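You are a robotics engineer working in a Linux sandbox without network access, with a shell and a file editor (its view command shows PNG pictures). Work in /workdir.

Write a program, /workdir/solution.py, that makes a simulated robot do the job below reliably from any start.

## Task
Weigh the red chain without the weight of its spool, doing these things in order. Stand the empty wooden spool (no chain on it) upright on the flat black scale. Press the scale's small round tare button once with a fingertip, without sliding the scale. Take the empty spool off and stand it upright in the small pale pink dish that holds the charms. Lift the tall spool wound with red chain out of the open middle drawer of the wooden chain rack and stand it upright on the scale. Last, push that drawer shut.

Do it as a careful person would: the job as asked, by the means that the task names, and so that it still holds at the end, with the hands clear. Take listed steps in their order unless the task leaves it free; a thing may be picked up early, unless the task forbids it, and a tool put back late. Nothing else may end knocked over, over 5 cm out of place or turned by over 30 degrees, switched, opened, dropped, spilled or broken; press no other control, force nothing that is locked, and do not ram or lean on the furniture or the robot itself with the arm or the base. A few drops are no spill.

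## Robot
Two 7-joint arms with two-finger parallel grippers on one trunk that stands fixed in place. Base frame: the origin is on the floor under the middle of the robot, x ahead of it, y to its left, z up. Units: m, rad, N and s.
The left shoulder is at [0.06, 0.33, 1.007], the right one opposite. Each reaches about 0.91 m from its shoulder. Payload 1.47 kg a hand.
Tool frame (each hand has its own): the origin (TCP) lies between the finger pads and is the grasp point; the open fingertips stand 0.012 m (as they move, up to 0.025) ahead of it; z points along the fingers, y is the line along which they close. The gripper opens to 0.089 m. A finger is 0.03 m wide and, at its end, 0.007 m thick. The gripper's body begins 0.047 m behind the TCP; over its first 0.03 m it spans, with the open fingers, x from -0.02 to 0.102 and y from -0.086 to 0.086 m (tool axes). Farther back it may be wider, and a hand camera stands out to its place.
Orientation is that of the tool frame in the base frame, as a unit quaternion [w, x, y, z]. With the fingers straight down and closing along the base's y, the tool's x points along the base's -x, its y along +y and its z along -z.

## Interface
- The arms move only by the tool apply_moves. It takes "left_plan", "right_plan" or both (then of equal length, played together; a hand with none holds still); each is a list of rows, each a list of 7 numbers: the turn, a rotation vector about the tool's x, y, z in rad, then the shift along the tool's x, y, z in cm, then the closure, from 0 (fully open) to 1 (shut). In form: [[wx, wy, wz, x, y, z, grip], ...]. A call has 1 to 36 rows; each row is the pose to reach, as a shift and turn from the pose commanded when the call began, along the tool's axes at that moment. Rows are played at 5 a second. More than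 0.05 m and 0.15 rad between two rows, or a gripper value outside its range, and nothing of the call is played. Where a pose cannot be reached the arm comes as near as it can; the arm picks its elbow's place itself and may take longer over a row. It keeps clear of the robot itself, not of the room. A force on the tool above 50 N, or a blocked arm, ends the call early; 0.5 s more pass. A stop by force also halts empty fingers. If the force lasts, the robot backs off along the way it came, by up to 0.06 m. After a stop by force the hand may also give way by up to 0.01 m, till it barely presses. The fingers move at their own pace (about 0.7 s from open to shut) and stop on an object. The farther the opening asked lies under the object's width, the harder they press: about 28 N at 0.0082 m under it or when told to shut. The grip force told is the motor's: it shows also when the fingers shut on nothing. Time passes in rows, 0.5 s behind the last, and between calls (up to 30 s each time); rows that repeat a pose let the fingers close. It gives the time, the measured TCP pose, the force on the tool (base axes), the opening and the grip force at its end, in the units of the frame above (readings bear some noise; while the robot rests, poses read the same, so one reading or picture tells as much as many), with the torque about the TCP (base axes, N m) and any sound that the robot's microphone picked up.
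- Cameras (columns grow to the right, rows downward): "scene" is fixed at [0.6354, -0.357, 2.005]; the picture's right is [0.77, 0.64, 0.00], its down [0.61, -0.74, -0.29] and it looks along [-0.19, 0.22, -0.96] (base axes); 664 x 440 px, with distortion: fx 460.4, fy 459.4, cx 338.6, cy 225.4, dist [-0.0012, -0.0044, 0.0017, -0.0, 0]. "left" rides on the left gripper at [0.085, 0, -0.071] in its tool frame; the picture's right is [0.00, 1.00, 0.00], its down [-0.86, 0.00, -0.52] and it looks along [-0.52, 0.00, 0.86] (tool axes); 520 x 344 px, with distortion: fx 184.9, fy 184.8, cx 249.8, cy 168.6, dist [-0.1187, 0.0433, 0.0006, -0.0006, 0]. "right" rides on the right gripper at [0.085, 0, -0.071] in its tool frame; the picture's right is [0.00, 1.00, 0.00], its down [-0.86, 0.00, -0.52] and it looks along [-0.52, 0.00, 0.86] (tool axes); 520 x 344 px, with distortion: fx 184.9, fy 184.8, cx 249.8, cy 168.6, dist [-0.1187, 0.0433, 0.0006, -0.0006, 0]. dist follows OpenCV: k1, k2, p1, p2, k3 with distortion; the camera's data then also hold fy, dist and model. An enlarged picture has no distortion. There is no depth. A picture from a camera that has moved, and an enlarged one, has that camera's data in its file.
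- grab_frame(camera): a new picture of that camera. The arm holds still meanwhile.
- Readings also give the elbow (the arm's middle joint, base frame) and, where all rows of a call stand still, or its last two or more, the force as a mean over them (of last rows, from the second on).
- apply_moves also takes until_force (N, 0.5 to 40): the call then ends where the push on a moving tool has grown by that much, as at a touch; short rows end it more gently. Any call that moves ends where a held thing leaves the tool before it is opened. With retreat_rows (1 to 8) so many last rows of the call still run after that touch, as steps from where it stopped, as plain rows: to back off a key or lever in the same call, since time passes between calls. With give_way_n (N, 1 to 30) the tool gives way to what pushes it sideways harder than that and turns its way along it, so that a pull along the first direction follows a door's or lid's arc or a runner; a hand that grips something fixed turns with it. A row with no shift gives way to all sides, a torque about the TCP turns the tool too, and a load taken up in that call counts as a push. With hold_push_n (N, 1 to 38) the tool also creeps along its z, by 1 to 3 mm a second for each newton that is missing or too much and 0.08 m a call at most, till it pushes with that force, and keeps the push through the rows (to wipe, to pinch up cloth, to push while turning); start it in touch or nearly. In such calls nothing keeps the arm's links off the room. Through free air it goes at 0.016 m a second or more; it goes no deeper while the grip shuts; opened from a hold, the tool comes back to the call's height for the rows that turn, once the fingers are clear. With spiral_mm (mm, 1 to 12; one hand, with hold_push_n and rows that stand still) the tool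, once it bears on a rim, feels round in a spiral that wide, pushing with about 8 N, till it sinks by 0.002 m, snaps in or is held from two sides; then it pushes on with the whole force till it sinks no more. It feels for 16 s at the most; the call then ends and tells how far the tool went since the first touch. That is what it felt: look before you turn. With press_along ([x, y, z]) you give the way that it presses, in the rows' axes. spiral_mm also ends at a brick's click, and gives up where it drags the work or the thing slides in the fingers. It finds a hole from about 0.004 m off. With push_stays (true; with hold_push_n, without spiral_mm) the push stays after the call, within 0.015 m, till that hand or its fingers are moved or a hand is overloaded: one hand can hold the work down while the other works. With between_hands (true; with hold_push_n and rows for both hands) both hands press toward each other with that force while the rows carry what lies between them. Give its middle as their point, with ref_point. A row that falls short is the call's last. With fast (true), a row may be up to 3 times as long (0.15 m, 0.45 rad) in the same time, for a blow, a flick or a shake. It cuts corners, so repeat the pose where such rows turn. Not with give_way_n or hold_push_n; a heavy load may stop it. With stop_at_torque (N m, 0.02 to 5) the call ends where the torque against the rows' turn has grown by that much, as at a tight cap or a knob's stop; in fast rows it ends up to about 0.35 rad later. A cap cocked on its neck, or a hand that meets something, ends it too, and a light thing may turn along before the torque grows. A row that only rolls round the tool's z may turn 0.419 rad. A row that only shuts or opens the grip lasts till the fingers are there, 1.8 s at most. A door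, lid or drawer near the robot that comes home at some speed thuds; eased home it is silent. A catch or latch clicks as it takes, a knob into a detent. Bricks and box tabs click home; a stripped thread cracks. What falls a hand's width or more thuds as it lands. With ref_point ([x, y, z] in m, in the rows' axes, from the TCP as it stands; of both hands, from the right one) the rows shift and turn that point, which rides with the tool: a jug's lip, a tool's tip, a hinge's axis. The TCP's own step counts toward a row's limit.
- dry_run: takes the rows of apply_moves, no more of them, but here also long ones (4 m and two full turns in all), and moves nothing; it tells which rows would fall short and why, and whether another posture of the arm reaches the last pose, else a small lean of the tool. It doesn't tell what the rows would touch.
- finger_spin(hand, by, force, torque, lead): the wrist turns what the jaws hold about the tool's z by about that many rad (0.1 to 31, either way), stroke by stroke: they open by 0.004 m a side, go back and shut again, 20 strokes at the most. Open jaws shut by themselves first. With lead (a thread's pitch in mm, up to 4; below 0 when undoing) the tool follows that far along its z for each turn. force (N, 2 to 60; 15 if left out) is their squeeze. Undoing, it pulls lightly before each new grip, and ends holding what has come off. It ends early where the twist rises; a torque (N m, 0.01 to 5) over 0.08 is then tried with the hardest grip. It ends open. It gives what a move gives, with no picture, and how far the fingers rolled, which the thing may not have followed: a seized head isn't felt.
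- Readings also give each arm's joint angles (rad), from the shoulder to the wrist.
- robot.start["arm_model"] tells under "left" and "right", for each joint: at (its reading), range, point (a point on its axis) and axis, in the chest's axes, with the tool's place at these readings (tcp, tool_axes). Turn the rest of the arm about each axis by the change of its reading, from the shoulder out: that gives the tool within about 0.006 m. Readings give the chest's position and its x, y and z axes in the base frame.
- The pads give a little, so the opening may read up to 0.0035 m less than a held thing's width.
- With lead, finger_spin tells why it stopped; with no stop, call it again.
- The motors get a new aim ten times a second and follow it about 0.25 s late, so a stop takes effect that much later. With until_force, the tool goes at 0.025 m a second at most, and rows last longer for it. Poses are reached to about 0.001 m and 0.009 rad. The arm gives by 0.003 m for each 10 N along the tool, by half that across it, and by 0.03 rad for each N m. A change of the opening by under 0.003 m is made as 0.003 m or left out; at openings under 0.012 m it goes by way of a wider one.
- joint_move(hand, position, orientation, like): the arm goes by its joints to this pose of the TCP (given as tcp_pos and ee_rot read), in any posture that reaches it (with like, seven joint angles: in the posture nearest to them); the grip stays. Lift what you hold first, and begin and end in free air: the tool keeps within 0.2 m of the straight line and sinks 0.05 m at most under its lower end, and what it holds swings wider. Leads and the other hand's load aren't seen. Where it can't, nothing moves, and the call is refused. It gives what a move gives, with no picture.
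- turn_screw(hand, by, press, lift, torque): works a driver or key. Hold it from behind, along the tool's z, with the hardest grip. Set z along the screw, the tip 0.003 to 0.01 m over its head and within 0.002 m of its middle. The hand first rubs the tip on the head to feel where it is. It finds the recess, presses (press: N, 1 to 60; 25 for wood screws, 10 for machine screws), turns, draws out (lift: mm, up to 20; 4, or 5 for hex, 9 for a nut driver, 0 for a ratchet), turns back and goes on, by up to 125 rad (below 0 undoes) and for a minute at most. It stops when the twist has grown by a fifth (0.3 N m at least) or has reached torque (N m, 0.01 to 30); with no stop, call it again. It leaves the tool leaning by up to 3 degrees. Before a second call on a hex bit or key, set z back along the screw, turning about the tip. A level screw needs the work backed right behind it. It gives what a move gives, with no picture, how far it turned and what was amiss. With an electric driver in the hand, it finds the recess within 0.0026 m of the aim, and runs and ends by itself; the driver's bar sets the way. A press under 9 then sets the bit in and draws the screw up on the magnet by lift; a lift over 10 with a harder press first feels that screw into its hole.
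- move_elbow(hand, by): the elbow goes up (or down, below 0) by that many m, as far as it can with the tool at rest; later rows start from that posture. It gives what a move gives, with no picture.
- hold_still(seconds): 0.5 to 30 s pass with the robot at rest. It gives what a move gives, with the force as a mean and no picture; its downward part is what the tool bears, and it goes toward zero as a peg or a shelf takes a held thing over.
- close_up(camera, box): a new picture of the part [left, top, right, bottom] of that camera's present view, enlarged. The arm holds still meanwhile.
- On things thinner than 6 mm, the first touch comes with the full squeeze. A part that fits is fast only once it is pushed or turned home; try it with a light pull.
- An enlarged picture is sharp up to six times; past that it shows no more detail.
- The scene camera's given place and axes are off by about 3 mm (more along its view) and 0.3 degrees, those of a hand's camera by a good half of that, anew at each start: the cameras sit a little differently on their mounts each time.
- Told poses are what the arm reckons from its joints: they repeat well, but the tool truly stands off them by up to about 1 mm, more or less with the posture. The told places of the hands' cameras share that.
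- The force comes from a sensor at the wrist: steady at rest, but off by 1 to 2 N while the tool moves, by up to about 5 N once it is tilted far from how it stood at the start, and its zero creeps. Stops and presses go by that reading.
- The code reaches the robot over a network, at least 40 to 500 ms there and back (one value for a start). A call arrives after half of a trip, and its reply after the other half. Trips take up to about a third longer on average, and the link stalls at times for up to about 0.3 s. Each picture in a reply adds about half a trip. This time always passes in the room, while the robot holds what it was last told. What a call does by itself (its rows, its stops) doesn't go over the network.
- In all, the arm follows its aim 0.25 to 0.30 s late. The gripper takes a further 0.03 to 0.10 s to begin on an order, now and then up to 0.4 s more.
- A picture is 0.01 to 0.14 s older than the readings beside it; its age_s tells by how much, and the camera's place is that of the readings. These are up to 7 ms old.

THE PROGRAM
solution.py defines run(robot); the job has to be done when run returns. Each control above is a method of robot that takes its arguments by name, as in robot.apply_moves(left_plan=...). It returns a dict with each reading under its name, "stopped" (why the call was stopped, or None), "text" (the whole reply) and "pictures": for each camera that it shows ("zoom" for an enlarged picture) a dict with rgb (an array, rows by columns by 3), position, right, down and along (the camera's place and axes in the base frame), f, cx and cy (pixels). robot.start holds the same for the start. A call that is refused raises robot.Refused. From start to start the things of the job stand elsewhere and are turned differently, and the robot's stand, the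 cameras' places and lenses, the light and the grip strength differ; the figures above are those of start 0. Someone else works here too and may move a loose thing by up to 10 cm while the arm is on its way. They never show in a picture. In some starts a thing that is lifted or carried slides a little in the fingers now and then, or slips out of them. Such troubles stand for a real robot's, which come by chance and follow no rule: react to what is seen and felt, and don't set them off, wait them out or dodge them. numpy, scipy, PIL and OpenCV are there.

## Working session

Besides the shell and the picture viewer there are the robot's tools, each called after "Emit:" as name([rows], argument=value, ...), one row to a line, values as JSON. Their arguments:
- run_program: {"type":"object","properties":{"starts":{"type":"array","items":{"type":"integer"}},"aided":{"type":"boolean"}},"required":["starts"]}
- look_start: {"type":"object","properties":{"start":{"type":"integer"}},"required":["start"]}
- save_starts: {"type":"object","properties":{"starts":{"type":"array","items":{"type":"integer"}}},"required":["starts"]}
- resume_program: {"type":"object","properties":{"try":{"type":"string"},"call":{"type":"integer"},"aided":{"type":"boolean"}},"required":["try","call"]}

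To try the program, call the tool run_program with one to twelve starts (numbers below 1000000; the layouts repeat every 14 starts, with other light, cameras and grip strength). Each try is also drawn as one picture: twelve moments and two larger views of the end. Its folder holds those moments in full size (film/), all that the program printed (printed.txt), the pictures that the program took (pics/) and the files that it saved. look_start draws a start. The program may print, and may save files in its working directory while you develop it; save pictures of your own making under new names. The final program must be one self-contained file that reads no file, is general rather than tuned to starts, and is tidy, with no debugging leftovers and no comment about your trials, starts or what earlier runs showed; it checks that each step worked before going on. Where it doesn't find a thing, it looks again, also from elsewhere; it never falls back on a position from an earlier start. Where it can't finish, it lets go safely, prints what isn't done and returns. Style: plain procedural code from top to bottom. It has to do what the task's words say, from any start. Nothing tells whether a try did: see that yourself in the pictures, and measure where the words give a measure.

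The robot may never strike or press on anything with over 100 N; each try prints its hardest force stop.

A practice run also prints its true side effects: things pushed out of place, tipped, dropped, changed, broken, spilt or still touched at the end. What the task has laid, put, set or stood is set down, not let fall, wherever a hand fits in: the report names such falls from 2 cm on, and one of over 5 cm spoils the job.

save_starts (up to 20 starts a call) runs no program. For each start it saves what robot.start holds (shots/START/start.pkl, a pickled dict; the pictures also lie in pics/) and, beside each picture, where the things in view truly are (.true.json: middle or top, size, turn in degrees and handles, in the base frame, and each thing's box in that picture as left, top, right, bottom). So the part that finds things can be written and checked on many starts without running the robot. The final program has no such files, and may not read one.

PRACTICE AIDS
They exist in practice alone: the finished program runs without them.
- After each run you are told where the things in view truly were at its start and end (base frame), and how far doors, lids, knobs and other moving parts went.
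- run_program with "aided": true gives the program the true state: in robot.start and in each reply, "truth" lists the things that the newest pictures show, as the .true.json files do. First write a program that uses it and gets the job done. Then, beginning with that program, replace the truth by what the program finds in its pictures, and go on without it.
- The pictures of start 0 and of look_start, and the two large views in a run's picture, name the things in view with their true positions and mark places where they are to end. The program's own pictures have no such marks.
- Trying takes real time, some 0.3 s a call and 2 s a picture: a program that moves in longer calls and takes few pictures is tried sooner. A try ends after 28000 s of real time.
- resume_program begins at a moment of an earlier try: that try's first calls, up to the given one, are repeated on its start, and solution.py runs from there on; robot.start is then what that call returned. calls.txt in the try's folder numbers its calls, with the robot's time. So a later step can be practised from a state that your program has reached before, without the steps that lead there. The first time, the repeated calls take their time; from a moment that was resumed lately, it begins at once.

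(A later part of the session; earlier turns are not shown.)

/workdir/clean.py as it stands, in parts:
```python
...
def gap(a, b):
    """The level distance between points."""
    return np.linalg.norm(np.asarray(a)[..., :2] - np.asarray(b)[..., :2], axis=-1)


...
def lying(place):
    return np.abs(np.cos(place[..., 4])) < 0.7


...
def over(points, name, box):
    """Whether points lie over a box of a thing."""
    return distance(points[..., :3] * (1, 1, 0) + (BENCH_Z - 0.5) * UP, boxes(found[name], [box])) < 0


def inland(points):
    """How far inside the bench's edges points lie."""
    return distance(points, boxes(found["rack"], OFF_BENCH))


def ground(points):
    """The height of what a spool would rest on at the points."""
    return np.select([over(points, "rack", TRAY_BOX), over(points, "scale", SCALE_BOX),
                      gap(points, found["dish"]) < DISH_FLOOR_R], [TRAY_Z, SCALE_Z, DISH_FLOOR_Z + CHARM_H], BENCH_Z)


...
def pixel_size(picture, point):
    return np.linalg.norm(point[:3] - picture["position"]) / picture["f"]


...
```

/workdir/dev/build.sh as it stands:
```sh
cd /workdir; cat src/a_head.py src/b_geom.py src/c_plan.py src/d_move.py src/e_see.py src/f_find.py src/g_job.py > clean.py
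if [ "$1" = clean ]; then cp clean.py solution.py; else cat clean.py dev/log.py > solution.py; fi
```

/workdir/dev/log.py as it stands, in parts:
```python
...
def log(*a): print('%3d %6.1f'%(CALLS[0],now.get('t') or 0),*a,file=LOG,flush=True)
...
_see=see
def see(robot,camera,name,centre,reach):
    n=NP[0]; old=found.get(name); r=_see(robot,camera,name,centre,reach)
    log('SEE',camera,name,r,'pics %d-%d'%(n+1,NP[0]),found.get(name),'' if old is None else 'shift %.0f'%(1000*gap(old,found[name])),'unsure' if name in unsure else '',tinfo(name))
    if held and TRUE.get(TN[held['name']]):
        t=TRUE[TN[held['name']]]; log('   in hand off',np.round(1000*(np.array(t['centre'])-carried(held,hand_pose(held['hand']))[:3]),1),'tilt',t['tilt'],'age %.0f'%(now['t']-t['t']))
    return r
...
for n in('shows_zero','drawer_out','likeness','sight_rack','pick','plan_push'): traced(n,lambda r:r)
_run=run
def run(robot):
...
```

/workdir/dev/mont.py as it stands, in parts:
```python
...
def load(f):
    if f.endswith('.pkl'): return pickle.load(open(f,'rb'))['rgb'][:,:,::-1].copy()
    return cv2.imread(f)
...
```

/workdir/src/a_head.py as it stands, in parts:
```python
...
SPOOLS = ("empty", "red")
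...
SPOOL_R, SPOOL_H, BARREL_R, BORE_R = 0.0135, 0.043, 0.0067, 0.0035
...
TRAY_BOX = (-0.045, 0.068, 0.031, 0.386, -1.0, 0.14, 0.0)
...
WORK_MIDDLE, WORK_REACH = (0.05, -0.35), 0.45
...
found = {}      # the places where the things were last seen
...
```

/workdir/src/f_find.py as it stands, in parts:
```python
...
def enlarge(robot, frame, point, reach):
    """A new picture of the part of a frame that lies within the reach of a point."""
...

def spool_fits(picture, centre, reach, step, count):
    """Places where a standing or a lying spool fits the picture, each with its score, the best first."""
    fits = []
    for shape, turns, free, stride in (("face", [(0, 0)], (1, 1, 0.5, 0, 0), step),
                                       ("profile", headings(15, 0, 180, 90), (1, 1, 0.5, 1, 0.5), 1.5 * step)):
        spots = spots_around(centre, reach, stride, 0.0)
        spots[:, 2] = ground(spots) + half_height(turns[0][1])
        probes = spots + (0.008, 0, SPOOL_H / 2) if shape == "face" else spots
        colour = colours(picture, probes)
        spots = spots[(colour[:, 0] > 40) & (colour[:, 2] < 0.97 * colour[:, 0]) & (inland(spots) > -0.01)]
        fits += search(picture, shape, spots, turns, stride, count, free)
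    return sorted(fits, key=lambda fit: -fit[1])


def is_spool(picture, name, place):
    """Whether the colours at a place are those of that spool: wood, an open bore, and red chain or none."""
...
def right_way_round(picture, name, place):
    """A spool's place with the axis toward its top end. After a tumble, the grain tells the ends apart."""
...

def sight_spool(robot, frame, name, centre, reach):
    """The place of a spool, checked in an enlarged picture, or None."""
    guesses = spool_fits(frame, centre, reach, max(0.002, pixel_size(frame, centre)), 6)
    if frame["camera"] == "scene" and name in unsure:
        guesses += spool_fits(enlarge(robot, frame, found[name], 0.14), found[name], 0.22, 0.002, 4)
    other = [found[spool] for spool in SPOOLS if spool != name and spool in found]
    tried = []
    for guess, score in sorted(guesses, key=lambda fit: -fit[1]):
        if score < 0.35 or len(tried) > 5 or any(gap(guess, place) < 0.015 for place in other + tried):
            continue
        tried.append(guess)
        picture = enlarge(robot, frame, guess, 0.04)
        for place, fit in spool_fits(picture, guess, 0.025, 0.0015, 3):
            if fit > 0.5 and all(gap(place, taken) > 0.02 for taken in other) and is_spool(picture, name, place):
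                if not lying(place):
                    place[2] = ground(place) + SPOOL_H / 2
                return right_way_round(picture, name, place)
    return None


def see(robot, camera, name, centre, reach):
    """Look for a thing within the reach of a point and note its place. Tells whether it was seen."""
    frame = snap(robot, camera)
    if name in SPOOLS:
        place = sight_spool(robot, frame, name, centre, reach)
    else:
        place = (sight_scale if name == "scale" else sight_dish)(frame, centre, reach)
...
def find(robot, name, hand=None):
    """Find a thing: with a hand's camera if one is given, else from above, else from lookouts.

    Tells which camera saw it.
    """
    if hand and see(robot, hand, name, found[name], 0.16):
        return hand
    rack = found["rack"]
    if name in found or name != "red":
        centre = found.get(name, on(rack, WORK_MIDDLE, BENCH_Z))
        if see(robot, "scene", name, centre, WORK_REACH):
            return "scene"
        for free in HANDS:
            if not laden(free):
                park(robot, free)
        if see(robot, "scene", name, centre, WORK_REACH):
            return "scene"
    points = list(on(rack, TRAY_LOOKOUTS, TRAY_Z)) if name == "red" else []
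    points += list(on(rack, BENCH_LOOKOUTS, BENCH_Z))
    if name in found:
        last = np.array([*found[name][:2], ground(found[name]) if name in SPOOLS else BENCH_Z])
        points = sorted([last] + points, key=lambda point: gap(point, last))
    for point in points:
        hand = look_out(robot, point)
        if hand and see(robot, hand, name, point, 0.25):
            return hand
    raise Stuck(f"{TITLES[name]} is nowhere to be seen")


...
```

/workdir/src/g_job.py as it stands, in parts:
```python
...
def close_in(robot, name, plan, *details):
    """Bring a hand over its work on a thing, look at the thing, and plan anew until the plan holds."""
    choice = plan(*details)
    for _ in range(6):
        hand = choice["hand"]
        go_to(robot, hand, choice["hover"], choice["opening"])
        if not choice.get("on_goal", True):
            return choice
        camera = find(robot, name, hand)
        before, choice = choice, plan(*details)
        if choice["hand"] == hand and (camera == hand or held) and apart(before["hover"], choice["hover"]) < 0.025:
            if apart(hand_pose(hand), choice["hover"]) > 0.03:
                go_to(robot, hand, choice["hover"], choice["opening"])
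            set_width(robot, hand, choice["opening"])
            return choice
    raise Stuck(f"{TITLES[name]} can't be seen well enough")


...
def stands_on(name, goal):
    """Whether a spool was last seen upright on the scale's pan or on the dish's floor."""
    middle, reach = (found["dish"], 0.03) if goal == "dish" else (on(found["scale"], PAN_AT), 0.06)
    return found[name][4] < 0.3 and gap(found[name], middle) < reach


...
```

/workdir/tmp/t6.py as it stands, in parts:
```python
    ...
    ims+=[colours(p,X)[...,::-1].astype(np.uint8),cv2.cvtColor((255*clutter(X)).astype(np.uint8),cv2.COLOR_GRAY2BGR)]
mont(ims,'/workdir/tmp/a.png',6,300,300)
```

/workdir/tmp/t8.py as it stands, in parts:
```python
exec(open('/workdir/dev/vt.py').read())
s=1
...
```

```bash
cd /workdir && grep -c SLIPPED runs/016*/log.txt | tr '\n' ' '; echo; grep -v '   move' runs/016_start35/log.txt | cut -c1-170 | tail -42; cut -c1-200 runs/016_start36/log.txt
```

```text
runs/016_start28/log.txt:0 runs/016_start29/log.txt:0 runs/016_start30/log.txt:0 runs/016_start31/log.txt:0 runs/016_start32/log.txt:0 runs/016_start33/log.txt:0 runs/016_start34/log.txt:0 runs/016_start35/log.txt:0 runs/016_start36/log.txt:0 runs/016_start37/log.txt:0 runs/016_start38/log.txt:0 runs/016_start40/log.txt:0 
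  7    0.0 plan_grip ['empty', 'scale'] ('left', array([ 0.486, -0.194,  0.982, -1.672,  0.698]), 0.048, np.float64(2.09)) 1.3s
  7    0.0 plan_route ['right'] True 1.1s
 10   17.2 plan_route ['left'] True 2.3s
 13   22.1 SEE left empty True pics 7-8 [ 0.482 -0.2    0.961  0.     0.   ] shift 8  err [ 1. -2. -1.] tilt 0 age 22
 13   22.1 plan_grip ['empty', 'scale'] ('left', array([ 0.482, -0.2  ,  0.982, -1.684,  0.698]), 0.048, np.float64(1.7)) 1.7s
 17   32.9 pick ['empty', 'scale'] True 23.7s
 17   32.9 plan_rest ['scale'] ('left', array([0.758, 0.092, 1.   , 0.369, 0.698]), True, np.float64(2.19)) 0.1s
 17   32.9 plan_route ['left'] True 1.8s
 19   40.2 SEE left scale True pics 9-9 [0.767 0.084 0.958 4.871 0.   ] shift 6  err [ 2. -1.  9.] tilt 0 age 40
 19   40.2    in hand off [1.3 0.5 2.6] tilt 3 age 40
 19   40.2 plan_rest ['scale'] ('left', array([0.755, 0.087, 1.   , 0.362, 0.698]), True, np.float64(2.18)) 0.1s
 26   53.7 SEE left empty True pics 10-11 [0.757 0.088 0.979 0.    0.   ] shift 2  err [ 2. -1. -1.] tilt 0 age 54
 26   53.7 plan_press [] ('left', array([ 0.694,  0.014,  0.988, -0.463,  0.436]), np.float64(2.13)) 0.0s
 27   56.0 plan_route ['left'] True 0.5s
 29   59.1 SEE left scale True pics 12-12 [0.767 0.084 0.958 4.873 0.   ] shift 1  err [ 2. -1.  9.] tilt 0 age 59
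 29   59.1 plan_press [] ('left', array([ 0.695,  0.013,  0.988, -0.462,  0.436]), np.float64(2.01)) 0.2s
 31   59.1 shows_zero ['left'] False 1.7s
 36   72.8 plan_grip ['empty', 'dish'] ('right', array([0.757, 0.088, 1.   , 0.279, 0.698]), 0.048, np.float64(3.2)) 0.2s
 36   72.8 plan_route ['left'] True 0.5s
 38   80.1 plan_route ['right'] True 1.1s
 43   86.1 SEE right empty False pics 15-18 [0.757 0.088 0.979 0.    0.   ] shift 0  err [ 58. -40.  -1.] tilt 0 age 86
 45   86.1 SEE scene empty True pics 19-20 [0.599 0.354 1.102 0.    0.   ] shift 309  err [-100.  226.  122.] tilt 0 age 86
 45   86.1 plan_grip ['empty', 'dish'] ('left', array([ 0.601,  0.354,  1.131, -0.009,  0.349]), 0.039, np.float64(1.01)) 0.1s
 45   86.1 plan_route ['right'] True 0.7s
 47   96.0 plan_route ['left'] True 1.0s
 55   99.2 SEE left empty False pics 21-27 [0.599 0.354 1.102 0.    0.   ] shift 0  err [-100.  226.  122.] tilt 0 age 99
 57   99.2 SEE scene empty True pics 28-29 [0.599 0.354 1.102 0.    0.   ] shift 0  err [-100.  226.  122.] tilt 0 age 99
 57   99.2 plan_grip ['empty', 'dish'] ('left', array([ 0.601,  0.354,  1.131, -0.009,  0.349]), 0.039, np.float64(0.87)) 0.1s
 64   99.2 SEE left empty False pics 30-36 [0.599 0.354 1.102 0.    0.   ] shift 0  err [-100.  226.  122.] tilt 0 age 99
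 66   99.2 SEE scene empty True pics 37-38 [0.599 0.354 1.102 0.    0.   ] shift 0  err [-100.  226.  122.] tilt 0 age 99
 66   99.2 plan_grip ['empty', 'dish'] ('left', array([ 0.601,  0.354,  1.131, -0.009,  0.349]), 0.039, np.float64(0.87)) 0.1s
 73   99.2 SEE left empty False pics 39-45 [0.599 0.354 1.102 0.    0.   ] shift 0  err [-100.  226.  122.] tilt 0 age 99
 75   99.2 SEE scene empty True pics 46-47 [0.599 0.354 1.102 0.    0.   ] shift 1  err [-100.  226.  122.] tilt 0 age 99
 75   99.2 plan_grip ['empty', 'dish'] ('left', array([ 0.602,  0.354,  1.131, -0.009,  0.349]), 0.039, np.float64(0.86)) 0.1s
 82   99.2 SEE left empty False pics 48-54 [0.599 0.354 1.102 0.    0.   ] shift 0  err [-100.  226.  122.] tilt 0 age 99
 84   99.2 SEE scene empty True pics 55-56 [0.599 0.354 1.102 0.    0.   ] shift 0  err [-100.  226.  122.] tilt 0 age 99
 84   99.2 plan_grip ['empty', 'dish'] ('left', array([ 0.601,  0.354,  1.131, -0.009,  0.349]), 0.039, np.float64(0.87)) 0.1s
 91   99.2 SEE left empty False pics 57-63 [0.599 0.354 1.102 0.    0.   ] shift 0  err [-100.  226.  122.] tilt 0 age 99
 93   99.2 SEE scene empty True pics 64-65 [0.599 0.354 1.102 0.    0.   ] shift 0  err [-100.  226.  122.] tilt 0 age 99
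 93   99.2 plan_grip ['empty', 'dish'] ('left', array([ 0.601,  0.354,  1.131, -0.009,  0.349]), 0.039, np.float64(0.87)) 0.1s
 93   99.2 plan_route ['left'] True 0.8s
 94  117.7 END {'rack': array([ 0.609,  0.203,  0.94 , -0.009,  0.   ]), 'drawer': array([ 0.609,  0.203,  0.94 , -0.009,  0.   ]), 'scale': array([0.767, 0.084, 0.958, 4
  2    0.0 sight_rack [] [0.534 0.464 0.94  0.768 0.   ] 1.5s
  3    0.0 SEE scene scale True pics 2-2 [0.613 0.376 0.958 0.85  0.   ]   err [-0.  1.  9.] tilt 0 age 0
  4    0.0 SEE scene dish True pics 3-3 [0.863 0.339 0.94  0.    0.   ]   err [ 1. -0. -4.] tilt None age 0
  6    0.0 SEE scene empty True pics 4-5 [0.501 0.539 1.094 0.765 1.473]   err [-253.  483.  132.] tilt 0 age 0
  6    0.0 plan_route ['left'] True 0.8s
  7   10.8    move l 18 [ 0.169  0.439  1.288 -1.252  0.351] miss 1.5 F [-0.1 -0.2 -0.1] w 0.0889   
  8   14.8    move l 17 [0.281 0.485 1.248 0.615 0.441] miss 2.0 F [-0.1  0.2 -0.2] w 0.0889   
  8   14.8 plan_route ['right'] True 0.8s
  9   19.5    move r 17 [ 0.192 -0.42   1.233  1.274  0.196] miss 0.7 F [ 0.2 -0.1 -0.4] w 0.0889   
 10   23.5    move r 17 [ 0.281 -0.485  1.247 -0.61   0.175] miss 0.6 F [ 0.  -0.1  0. ] w 0.0889   
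 10   23.5 END {'rack': array([0.534, 0.464, 0.94 , 0.768, 0.   ]), 'drawer': array([0.534, 0.464, 0.94 , 0.768, 0.   ]), 'scale': array([0.613, 0.376, 0.958, 0.85 , 0.   ]), 'dish': array([0.863, 0.3
```

```bash
cd /workdir && grep -h "SEE.*False" runs/015*/log.txt runs/016*/log.txt | wc -l; grep "SEE.*False" runs/015*/log.txt runs/016*/log.txt | grep -v start35 | cut -c1-170; grep -c CLICK runs/016*/log.txt | tr '\n' ' '
```

```text
7
runs/015_start25/log.txt: 28   48.3 SEE scene empty False pics 9-16 [ 0.557 -0.398  0.961  0.     0.   ] shift 0 unsure err [45.  9.  7.] tilt 90 age 48
runs/016_start28/log.txt:2 runs/016_start29/log.txt:2 runs/016_start30/log.txt:2 runs/016_start31/log.txt:2 runs/016_start32/log.txt:2 runs/016_start33/log.txt:2 runs/016_start34/log.txt:2 runs/016_start35/log.txt:1 runs/016_start36/log.txt:0 runs/016_start37/log.txt:2 runs/016_start38/log.txt:2 runs/016_start40/log.txt:2 
```

```bash
cd /workdir && cat > dev/show.py <<'E'
# show.py RUN n n n ... : montage of logged pictures
import sys,glob,pickle,cv2,numpy as np
sys.path.insert(0,'/workdir/dev'); from mont import mont
run=sys.argv[1]; ims=[]
for n in sys.argv[2:]:
    f=glob.glob(f'/workdir/runs/{run}/x_{int(n):03d}_*')[0]; p=pickle.load(open(f,'rb')); im=np.ascontiguousarray(p['rgb'][:,:,::-1]).astype(np.uint8)
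    im=cv2.resize(im,(600,400)); cv2.putText(im,f.split('/')[-1][2:-4],(5,20),0,0.6,(0,255,255),2); ims.append(im)
while len(ims)%2: ims.append(ims[0]*0)
cv2.imwrite('/workdir/tmp/a.png',np.vstack([np.hstack(ims[i:i+2]) for i in range(0,len(ims),2)]))
E
python dev/show.py 016_start35 15 16 17 19
```

```text
(no output)
```

View /workdir/tmp/a.png

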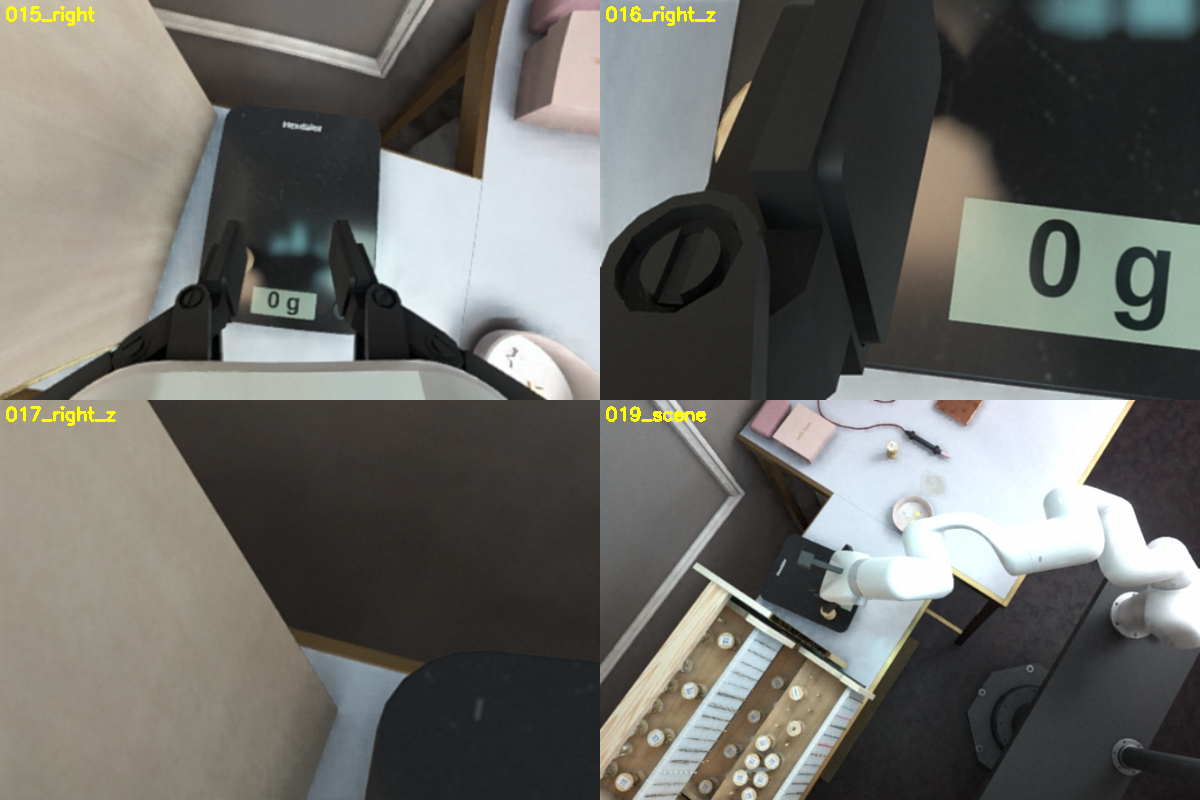

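```bash
cd /workdir && python - <<'E'
import sys,glob,pickle,cv2,numpy as np
ims=[]
for run,n in(('016_start36',4),('016_start36',5),('016_start35',20),('015_start25',35)):
    f=glob.glob(f'/workdir/runs/{run}/x_{int(n):03d}_*')[0]; p=pickle.load(open(f,'rb')); ims.append(cv2.resize(np.ascontiguousarray(p['rgb'][:,:,::-1]).astype(np.uint8),(600,400)))
cv2.imwrite('/workdir/tmp/a.png',np.vstack([np.hstack(ims[i:i+2]) for i in range(0,len(ims),2)]))
E
grep -h "in hand off" runs/015*/log.txt runs/016*/log.txt | awk '{print $6,$7,$8,$9,$10,$11}' | tr '\n' ';' | cut -c1-1500
```

```text
[-0. 0.5 0.1] tilt 1 age;[-1. -0.3 -0.2] tilt 3 age;[-2.5 1.9 8.3] tilt 2 age;[0.3 0.4 3.3] tilt 2 age;[ 1.3 -0.3 -0.1] tilt 1;[-0.9 0.8 7.7] tilt 10 age;[ 0.4 0.6 -0.2] tilt 3;[-0.7 0.6 0.7] tilt 1 age;[-0.9 -0.1 7.1] tilt 1 age;[0.9 0.2 0.4] tilt 2 age;[ 1.1 -0.6 0.6] tilt 0;[ 0.7 1.6 -0.8] tilt 10;[-0.1 1.4 0.6] tilt 0 age;[ 1.2 -0.1 -0. ] tilt;[0.4 1.1 8. ] tilt 1;[-2. 1.5 1.7] tilt 4 age;[0. 1.8 0.5] tilt 2 age;[-0.6 0.6 7.2] tilt 10 age;[-0. 0.3 0.1] tilt 0 age;[-0. 0.3 -0.6] tilt 1 age;[-0.2 0. 7.9] tilt 2 age;[0. 0.5 0.7] tilt 1 age;[2.4 1.2 0.2] tilt 1 age;[ 0.9 0.5 11.2] tilt 2;[-1.5 -1.7 0.1] tilt 0 age;[-1.9 1.9 -1. ] tilt 1;[ 0.7 -0. 7.6] tilt 10;[-2.1 -0.8 -0.4] tilt 5 age;[-0.3 -0.6 0.6] tilt 1 age;[-2.5 0.3 7.1] tilt 10 age;[1.3 0.5 2.6] tilt 3 age;[-0.3 -1.2 0.8] tilt 0 age;[-0.4 1.4 -0.3] tilt 0 age;[-0.3 0.5 7.5] tilt 0 age;[-0.8 -0.3 -0.5] tilt 1 age;[ 0.2 -1. 0.8] tilt 2;[ 0. -0. 7.] tilt 0;[-0.2 -1.2 0.2] tilt 1 age;[ 0.1 -1.4 -0.2] tilt 1;[ 1.4 -0.6 -0.2] tilt 1;[ 2.2 -1.8 7.8] tilt 3;
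```

View /workdir/tmp/a.png

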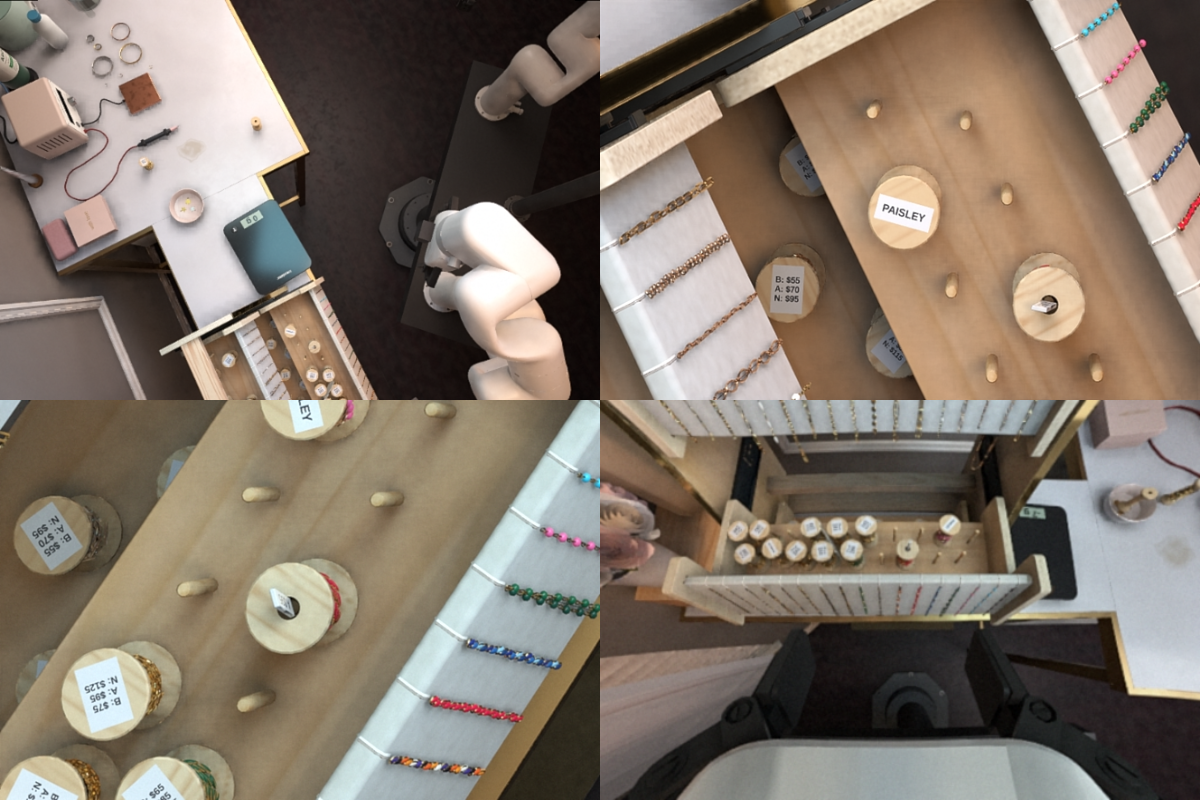

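```bash
cd /workdir && python - <<'E'
p='src/a_head.py'; s=open(p).read()
s=s.replace("""WORK_MIDDLE,""","""OPEN_BENCH = (-2.0, 2.0, -2.0, -0.01, -1.0, 0.0, 0.0)
WORK_MIDDLE,""")
open(p,'w').write(s)
p='src/f_find.py'; s=open(p).read()
s=s.replace('''def spool_fits(picture, centre, reach, step, count):''','''def spool_fits(picture, name, centre, reach, step, count):''')
s=s.replace('''        spots = spots[(colour[:, 0] > 40) & (colour[:, 2] < 0.97 * colour[:, 0]) & (inland(spots) > -0.01)]
''','''        possible = over(spots, "rack", OPEN_BENCH) | (over(spots, "rack", TRAY_BOX) & (name == "red"))
        spots = spots[possible & (inland(spots) > -0.01) & (colour[:, 0] > 40) & (colour[:, 2] < 0.97 * colour[:, 0])]
''')
a=s.index('def sight_spool'); b=s.index('def see(')
s=s[:a]+'''def sight_spool(robot, frame, name, centre, reach):
    """The place of a spool, checked in an enlarged picture, or None."""
    guesses = spool_fits(frame, name, centre, reach, max(0.002, pixel_size(frame, centre)), 6)
    if frame["camera"] == "scene" and name in unsure:
        guesses += spool_fits(enlarge(robot, frame, found[name], 0.14), name, found[name], 0.22, 0.002, 4)
    other = [found[spool] for spool in SPOOLS if spool != name and spool in found]
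    tried, best, best_fit = [], None, 0.5
    for guess, score in sorted(guesses, key=lambda fit: -fit[1]):
        if best_fit > 0.7 or score < 0.35 or len(tried) > 5:
            break
        if all(gap(guess, place) > 0.015 for place in other + tried):
            tried.append(guess)
            picture = enlarge(robot, frame, guess, 0.04)
            for place, fit in spool_fits(picture, name, guess, 0.025, 0.0015, 3):
                fit -= 0.08 * lying(place)
                if fit > best_fit and all(gap(place, taken) > 0.02 for taken in other) and is_spool(picture, name, place):
                    best, best_fit = (picture, place), fit
    if best is None:
        return None
    picture, place = best
    if not lying(place):
        place[2] = ground(place) + SPOOL_H / 2
    return right_way_round(picture, name, place)


'''+s[b:]
open(p,'w').write(s)
p='src/g_job.py'; s=open(p).read()
s=s.replace('''        find(robot, name, hand)
        if rest["on_goal"] and name not in unsure and stands_on(name, goal):
            return
''','''        if rest["on_goal"]:
            find(robot, goal, hand)
        find(robot, name, hand)
        if rest["on_goal"] and name not in unsure and stands_on(name, goal):
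            return
''')
open(p,'w').write(s)
p='dev/log.py'; s=open(p).read()
s=s.replace("_run=run","""_search=search; LAST=[]
def search(picture,shape,*a):
    r=_search(picture,shape,*a)
    if r and (picture['softness']>1 or shape not in('face','profile')): log('      fit',picture['camera'],NP[0],shape,' '.join('%.2f'%x[1] for x in r[:3]))
    return r
_run=run""")
open(p,'w').write(s)
E
sh dev/build.sh; grep -il "left the tool\|slip" runs/00*/log.txt runs/010*/log.txt runs/00*/printed.txt 2>/dev/null; for s in 17 19 20 25 26; do echo == $s; grep -i -B3 -m1 "left the tool\|held thing" runs/008_start$s/log.txt | cut -c1-200; done
```

```text
runs/008_start17/log.txt
runs/008_start20/log.txt
runs/008_start25/log.txt
runs/008_start26/log.txt
== 17
  26.4 right 9 to [ 0.467 -0.336  1.042 -0.014  0.349] err [-0.4 -0.2 -0.3] q [-0.1 -0.5  0.1  2.4  0.1  0.9 -0. ] F [0.4, -0.1, -0.3] w 0.0268 28.0  
   TRUTH empty [0.467, -0.335, 1.021] tilt 1 [0.999, 1.043] at None in tool [-7.  -0.8 19.6]
SET [0.595 0.042 1.    0.608 0.349] 0.0
  29.6 right 19 to [0.57  0.025 1.06  0.608 0.349] err [ -47.5 -170.8   -7.9] q [ 0.1 -0.2  0.3  2.1  0.1  0.9  0. ] F [0.2, 0.0, -0.2] w 0.0 22.6 stopped in row 10 (right hand): the held thing left t
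== 19
== 20
   TRUTH red [0.646, 0.402, 1.109] tilt 0 [1.08, 1.138] at None in tool 
  127.6 left 10 to [ 0.648  0.402  1.131 -0.     0.349] err [-0.2  0.1  0.6] q [ 0.8  0.3 -1.1  1.5  0.4  1.2 -0.3] F [0.8, 0.1, -0.3] w 0.0392 0.0  
   TRUTH red [0.646, 0.402, 1.109] tilt 0 [1.08, 1.139] at None in tool [-9.8  0.1 20.9]
  132.9 left 10 to [ 0.645  0.402  1.171 -0.     0.419] err [ 0.1 -0.2 -0.7] q [ 0.9  0.2 -1.2  1.5  0.3  1.2 -0.3] F [0.8, 0.2, -0.5] w 0.0 18.3 stopped in row 10 (left hand): the held thing left the
== 25
  26.3 right 9 to [ 0.412 -0.46   1.042 -0.353  0.349] err [-0.3 -0.1  0.6] q [ 0.  -0.7 -0.3  2.5 -0.3  1.   0.2] F [0.8, -0.7, 0.0] w 0.0268 28.2  
   TRUTH empty [0.412, -0.459, 1.022] tilt 1 [1.0, 1.044] at None in tool [-7.2 -0.7 19.4]
SET [ 0.604 -0.192  1.     0.248  0.349] 0.0
  28.6 right 16 to [ 0.575 -0.199  1.06   0.248  0.349] err [-100.5 -158.9  -11.8] q [ 0.2 -0.5 -0.2  2.4 -0.2  0.9  0.2] F [0.6, -0.9, -0.1] w 0.0 23.4 stopped in row 6 (right hand): the held thing l
== 26
  66.4 right 9 to [ 0.763 -0.094  1.06   0.323  0.524] err [ 0.1 -0.2 -0.5] q [-0.2  0.7  0.8  1.2 -0.7  1.   0.3] F [-1.1, -0.8, 0.2] w 0.0269 27.6  
   TRUTH empty [0.763, -0.095, 1.039] tilt 0 [1.017, 1.061] at None in tool [-10.5   0.2  17.7]
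SET [ 0.449 -0.21   0.988 -0.399  0.524] 0.10460147868641112
  69.2 right 16 to [ 0.422 -0.199  1.048 -0.399  0.524] err [141.6  42.5   5.6] q [-0.6 -0.2  0.9  2.1 -0.1  0.7  0.5] F [-1.0, -0.4, -0.3] w 0.0 22.6 stopped in row 9 (right hand): the held thing lef
```

Emit:
run_program(starts=[20,26,35,36,41,42], aided=true)

```text
start 20: the program ran to its end; ended at 273 s after 129 calls; force stops 0; side effects: middle spool tipped; picture: runs/017_start20/film.png
truly, at the start (base frame, m): empty spool middle [0.488, -0.265, 0.962], turned -140.0 degrees; bench scale pan top [0.782, 0.121, 0.958], turned -61.0 degrees; bench scale tare button middle [0.718, 0.022, 0.959], slid to -0.0 (shut 0.0, open 0.002); charm dish top [0.834, -0.125, 0.944], turned 99.0 degrees; red enamel chain spool middle [0.646, 0.402, 1.109], turned -90.0 degrees; middle chain drawer middle [0.621, 0.459, 1.106], slid to 0.125 (shut 0.0, open 0.125); bench scale middle [0.766, 0.112, 0.949], turned -61.0 degrees; green bead chain middle [0.579, 0.355, 1.123]; blue enamel chain middle [0.579, 0.375, 1.124]; red enamel chain middle [0.58, 0.395, 1.125]; rainbow enamel chain middle [0.58, 0.415, 1.127]
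truly, at the end (base frame, m): empty spool middle [0.834, -0.121, 0.968], turned 142.0 degrees; bench scale pan top [0.782, 0.121, 0.958], turned -61.0 degrees; bench scale tare button middle [0.718, 0.022, 0.959], slid to -0.0 (shut 0.0, open 0.002); charm dish top [0.834, -0.125, 0.944], turned 99.0 degrees; red enamel chain spool middle [0.785, 0.118, 0.987], turned -107.0 degrees; middle chain drawer middle [0.746, 0.459, 1.106], slid to 0.0 (shut 0.0, open 0.125); bench scale middle [0.766, 0.112, 0.949], turned -61.0 degrees; gold rolo chain middle [0.705, 0.493, 1.124]; gold figaro chain middle [0.705, 0.473, 1.125]; gold wheat chain middle [0.705, 0.515, 1.127]; gold ring chain middle [0.705, 0.553, 1.125]
truly, parts that move: bench scale tare button slides from 0 (shut) to 2 (open) mm: -0 at the start, -0 to -0 on the way, -0 at the end; middle chain drawer slides from 0 (shut) to 125 (open) mm: 125 at the start, -0 to 125 on the way, 0 at the end
Done.

start 26: the program ran to its end; ended at 230 s after 110 calls; force stops 0; side effects: none; picture: runs/017_start26/film.png
truly, at the start (base frame, m): empty spool middle [0.461, -0.319, 0.962], turned -114.0 degrees; bench scale pan top [0.79, -0.086, 0.958], turned 177.0 degrees; bench scale tare button middle [0.741, 0.021, 0.959], slid to -0.0 (shut 0.0, open 0.002); charm dish top [0.449, -0.21, 0.944], turned -63.0 degrees; red enamel chain spool middle [0.596, 0.352, 1.109], turned -90.0 degrees; middle chain drawer middle [0.571, 0.409, 1.106], slid to 0.125 (shut 0.0, open 0.125); bench scale middle [0.791, -0.068, 0.949], turned 177.0 degrees; green bead chain middle [0.529, 0.305, 1.123]; blue enamel chain middle [0.529, 0.325, 1.124]; red enamel chain middle [0.53, 0.345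, 1.125]; rainbow enamel chain middle [0.53, 0.365, 1.127]; gold flower charm middle [0.435, -0.209, 0.945], turned 177.0 degrees; charm dish middle [0.449, -0.21, 0.952], turned -63.0 degrees; green enamel chain middle [0.53, 0.404, 1.126]; gold figaro chain middle [0.53, 0.423, 1.125]; gold rolo chain middle [0.53, 0.443, 1.124]
truly, at the end (base frame, m): empty spool middle [0.45, -0.206, 0.968], turned 175.0 degrees; bench scale pan top [0.79, -0.086, 0.958], turned 177.0 degrees; bench scale tare button middle [0.741, 0.021, 0.959], slid to -0.0 (shut 0.0, open 0.002); charm dish top [0.449, -0.21, 0.944], turned -63.0 degrees; red enamel chain spool middle [0.768, -0.103, 0.987], turned -91.0 degrees; middle chain drawer middle [0.696, 0.409, 1.106], slid to -0.0 (shut 0.0, open 0.125); bench scale middle [0.791, -0.068, 0.949], turned 177.0 degrees; two-tone chain middle [0.69, 0.526, 1.248]; gold twist chain middle [0.689, 0.426, 1.246]; gold rope chain middle [0.689, 0.567, 1.246]; posy of silk roses middle [0.614, 0.751, 1.121], turned -90.0 degrees; charm dish middle [0.449, -0.21, 0.952], turned -63.0 degrees
truly, parts that move: bench scale tare button slides from 0 (shut) to 2 (open) mm: -0 at the start, -0 to -0 on the way, -0 at the end; middle chain drawer slides from 0 (shut) to 125 (open) mm: 125 at the start, -0 to 125 on the way, -0 at the end; bottom chain drawer slides from 0 (shut) to 125 (open) mm: 0 at the start, 0 to 0 on the way, 0 at the end; top chain drawer slides from 0 (shut) to 125 (open) mm: 0 at the start, 0 to 0 on the way, 0 at the end
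Done.

start 35: the program ran to its end; ended at 284 s after 182 calls; force stops 0; side effects: none; picture: runs/017_start35/film.png
truly, at the start (base frame, m): empty spool middle [0.481, -0.198, 0.962], turned -154.0 degrees; bench scale pan top [0.783, 0.088, 0.958], turned -81.0 degrees; bench scale tare button middle [0.689, 0.017, 0.959], slid to -0.0 (shut 0.0, open 0.002); charm dish top [0.67, -0.17, 0.944], turned -115.0 degrees; red enamel chain spool middle [0.596, 0.352, 1.109], turned -90.0 degrees; middle chain drawer middle [0.571, 0.409, 1.106], slid to 0.125 (shut 0.0, open 0.125); bench scale middle [0.765, 0.085, 0.949], turned -81.0 degrees; pink bead chain middle [0.53, 0.286, 1.124]; green bead chain middle [0.529, 0.305, 1.123]; blue enamel chain middle [0.529, 0.325, 1.124]; red enamel chain middle [0.53, 0.345, 1.125]; rainbow enamel chain middle [0.53, 0.365, 1.127]; green enamel chain middle [0.53, 0.404, 1.126]; gold figaro chain middle [0.53, 0.423, 1.125]; gold rolo chain middle [0.53, 0.443, 1.124]; large gold paperclip chain middle [0.69, 0.249, 1.248]
truly, at the end (base frame, m): empty spool middle [0.673, -0.171, 0.968], turned 159.0 degrees; bench scale pan top [0.783, 0.088, 0.958], turned -81.0 degrees; bench scale tare button middle [0.689, 0.017, 0.959], slid to -0.0 (shut 0.0, open 0.002); charm dish top [0.67, -0.17, 0.944], turned -115.0 degrees; red enamel chain spool middle [0.758, 0.087, 0.987], turned -89.0 degrees; middle chain drawer middle [0.696, 0.409, 1.106], slid to 0.0 (shut 0.0, open 0.125); bench scale middle [0.765, 0.085, 0.949], turned -81.0 degrees; gold cable chain middle [0.655, 0.483, 1.126]; gold wheat chain middle [0.655, 0.465, 1.127]; gold ring chain middle [0.655, 0.503, 1.125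]; gold bar chain middle [0.655, 0.522, 1.124]; gold rolo chain middle [0.655, 0.443, 1.124]; fine gold chain middle [0.655, 0.544, 1.124]; gold figaro chain middle [0.655, 0.423, 1.125]; green enamel chain middle [0.655, 0.404, 1.126]; double gold cable chain middle [0.687, 0.466, 1.232]
truly, parts that move: bench scale tare button slides from 0 (shut) to 2 (open) mm: -0 at the start, -0 to -0 on the way, -0 at the end; middle chain drawer slides from 0 (shut) to 125 (open) mm: 125 at the start, -0 to 125 on the way, 0 at the end
Done.

start 36: the program ran to its end; ended at 191 s after 103 calls; force stops 0; side effects: none; picture: runs/017_start36/film.png
truly, at the start (base frame, m): empty spool middle [0.754, 0.056, 0.962], turned -143.0 degrees; bench scale pan top [0.6, 0.387, 0.958], turned 49.0 degrees; bench scale tare button middle [0.714, 0.36, 0.959], slid to -0.0 (shut 0.0, open 0.002); charm dish top [0.862, 0.339, 0.944], turned 51.0 degrees; red enamel chain spool middle [0.42, 0.564, 1.109], turned -45.0 degrees; middle chain drawer middle [0.362, 0.587, 1.106], slid to 0.125 (shut 0.0, open 0.125); bench scale middle [0.613, 0.375, 0.949], turned 49.0 degrees; green bead chain middle [0.406, 0.484, 1.123]; blue enamel chain middle [0.392, 0.498, 1.124]; red enamel chain middle [0.378, 0.512, 1.125]; rainbow enamel chain middle [0.364, 0.527, 1.127]; gold paperclip chain middle [0.35, 0.541, 1.127]; green enamel chain middle [0.337, 0.554, 1.126]; gold figaro chain middle [0.323, 0.567, 1.125]; gold rolo chain middle [0.309, 0.581, 1.124]; gold wheat chain middle [0.294, 0.597, 1.127]
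truly, at the end (base frame, m): empty spool middle [0.863, 0.34, 0.968], turned -78.0 degrees; bench scale pan top [0.6, 0.387, 0.958], turned 49.0 degrees; bench scale tare button middle [0.714, 0.36, 0.959], slid to -0.0 (shut 0.0, open 0.002); charm dish top [0.862, 0.339, 0.944], turned 51.0 degrees; red enamel chain spool middle [0.6, 0.387, 0.987], turned -43.0 degrees; middle chain drawer middle [0.45, 0.675, 1.106], slid to 0.0 (shut 0.0, open 0.125); bench scale middle [0.613, 0.375, 0.949], turned 49.0 degrees; green enamel chain middle [0.425, 0.642, 1.126]; rainbow enamel chain middle [0.453, 0.615, 1.127]; gold heart chain middle [0.447, 0.668, 1.244]; gold figaro chain middle [0.411, 0.656, 1.125]; gold disc chain middle [0.461, 0.656, 1.248]; long oval chain middle [0.474, 0.642, 1.245]; red enamel chain middle [0.467, 0.601, 1.125]; gold rolo chain middle [0.397, 0.67, 1.124]; chunky paperclip chain middle [0.49, 0.627, 1.248]
truly, parts that move: bench scale tare button slides from 0 (shut) to 2 (open) mm: -0 at the start, -0 to -0 on the way, -0 at the end; middle chain drawer slides from 0 (shut) to 125 (open) mm: 125 at the start, -0 to 125 on the way, 0 at the end; top chain drawer slides from 0 (shut) to 125 (open) mm: 0 at the start, 0 to 0 on the way, 0 at the end
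Done.

start 41: the program ran to its end; ended at 203 s after 155 calls; force stops 0; side effects: middle spool tipped; picture: runs/017_start41/film.png
truly, at the start (base frame, m): empty spool middle [0.463, -0.441, 0.962], turned 137.0 degrees; bench scale pan top [0.743, -0.172, 0.958], turned -16.0 degrees; bench scale tare button middle [0.767, -0.287, 0.959], slid to -0.0 (shut 0.0, open 0.002); charm dish top [0.688, -0.408, 0.944], turned -97.0 degrees; red enamel chain spool middle [0.646, 0.102, 1.109], turned -90.0 degrees; middle chain drawer middle [0.621, 0.159, 1.106], slid to 0.125 (shut 0.0, open 0.125); bench scale middle [0.738, -0.189, 0.949], turned -16.0 degrees; green bead chain middle [0.579, 0.055, 1.123]; blue enamel chain middle [0.579, 0.075, 1.124]; red enamel chain middle [0.58, 0.095, 1.125]; rainbow enamel chain middle [0.58, 0.115, 1.127]; green enamel chain middle [0.58, 0.154, 1.126]; gold figaro chain middle [0.58, 0.173, 1.125]; gold rolo chain middle [0.579, 0.193, 1.124]; gold wheat chain middle [0.58, 0.215, 1.127]; green enamel chain spool middle [0.646, 0.171, 1.102], turned -90.0 degrees
truly, at the end (base frame, m): empty spool middle [0.689, -0.409, 0.968], turned 139.0 degrees; bench scale pan top [0.743, -0.172, 0.958], turned -16.0 degrees; bench scale tare button middle [0.767, -0.287, 0.959], slid to -0.0 (shut 0.0, open 0.002); charm dish top [0.688, -0.408, 0.944], turned -97.0 degrees; red enamel chain spool middle [0.611, 0.081, 1.093], turned -40.0 degrees; middle chain drawer middle [0.621, 0.159, 1.106], slid to 0.125 (shut 0.0, open 0.125); bench scale middle [0.738, -0.189, 0.949], turned -16.0 degrees; double gold curb chain middle [0.58, 0.314, 1.128]; posy of silk roses middle [0.663, 0.501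, 1.121], turned -90.0 degrees; gold ring chain middle [0.58, 0.253, 1.125]; white glass pot middle [0.647, 0.5, 1.072], turned -90.0 degrees; gold wheat chain middle [0.58, 0.215, 1.127]; gold bar chain spool middle [0.644, 0.31, 1.102], turned -90.0 degrees; gold rolo chain middle [0.579, 0.193, 1.124]; gold curb chain spool middle [0.674, 0.321, 1.104], turned -90.0 degrees; gold figaro chain middle [0.58, 0.173, 1.125]
truly, parts that move: bench scale tare button slides from 0 (shut) to 2 (open) mm: -0 at the start, -0 to -0 on the way, -0 at the end; middle chain drawer slides from 0 (shut) to 125 (open) mm: 125 at the start, 125 to 125 on the way, 125 at the end
Stopped: the red spool is nowhere to be seen. Not done: stand the red spool on the scale, shut the drawer, check the spools.

start 42: the program ran to its end; ended at 194 s after 93 calls; force stops 0; side effects: none; picture: runs/017_start42/film.png
truly, at the start (base frame, m): empty spool middle [0.477, -0.414, 0.962], turned -57.0 degrees; bench scale pan top [0.685, -0.162, 0.958], turned 91.0 degrees; bench scale tare button middle [0.788, -0.106, 0.959], slid to -0.0 (shut 0.0, open 0.002); charm dish top [0.701, -0.33, 0.944], turned 63.0 degrees; red enamel chain spool middle [0.596, 0.152, 1.109], turned -90.0 degrees; middle chain drawer middle [0.571, 0.209, 1.106], slid to 0.125 (shut 0.0, open 0.125); bench scale middle [0.703, -0.162, 0.949], turned 91.0 degrees; turquoise bead chain middle [0.53, 0.067, 1.125]; green bead chain middle [0.529, 0.105, 1.123]; blue enamel chain middle [0.529, 0.125, 1.124]; red enamel chain middle [0.53, 0.145, 1.125]; rainbow enamel chain middle [0.53, 0.165, 1.127]; green enamel chain middle [0.53, 0.204, 1.126]; gold figaro chain middle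 [0.53, 0.223, 1.125]; gold rolo chain middle [0.529, 0.243, 1.124]; large gold paperclip chain middle [0.69, 0.049, 1.248]
truly, at the end (base frame, m): empty spool middle [0.701, -0.328, 0.968], turned 48.0 degrees; bench scale pan top [0.685, -0.162, 0.958], turned 91.0 degrees; bench scale tare button middle [0.788, -0.106, 0.959], slid to -0.0 (shut 0.0, open 0.002); charm dish top [0.701, -0.33, 0.944], turned 63.0 degrees; red enamel chain spool middle [0.661, -0.162, 0.987], turned -110.0 degrees; middle chain drawer middle [0.696, 0.209, 1.106], slid to -0.0 (shut 0.0, open 0.125); bench scale middle [0.703, -0.162, 0.949], turned 91.0 degrees
truly, parts that move: bench scale tare button slides from 0 (shut) to 2 (open) mm: -0 at the start, -0 to -0 on the way, -0 at the end; middle chain drawer slides from 0 (shut) to 125 (open) mm: 125 at the start, -0 to 125 on the way, -0 at the end
Done.
```

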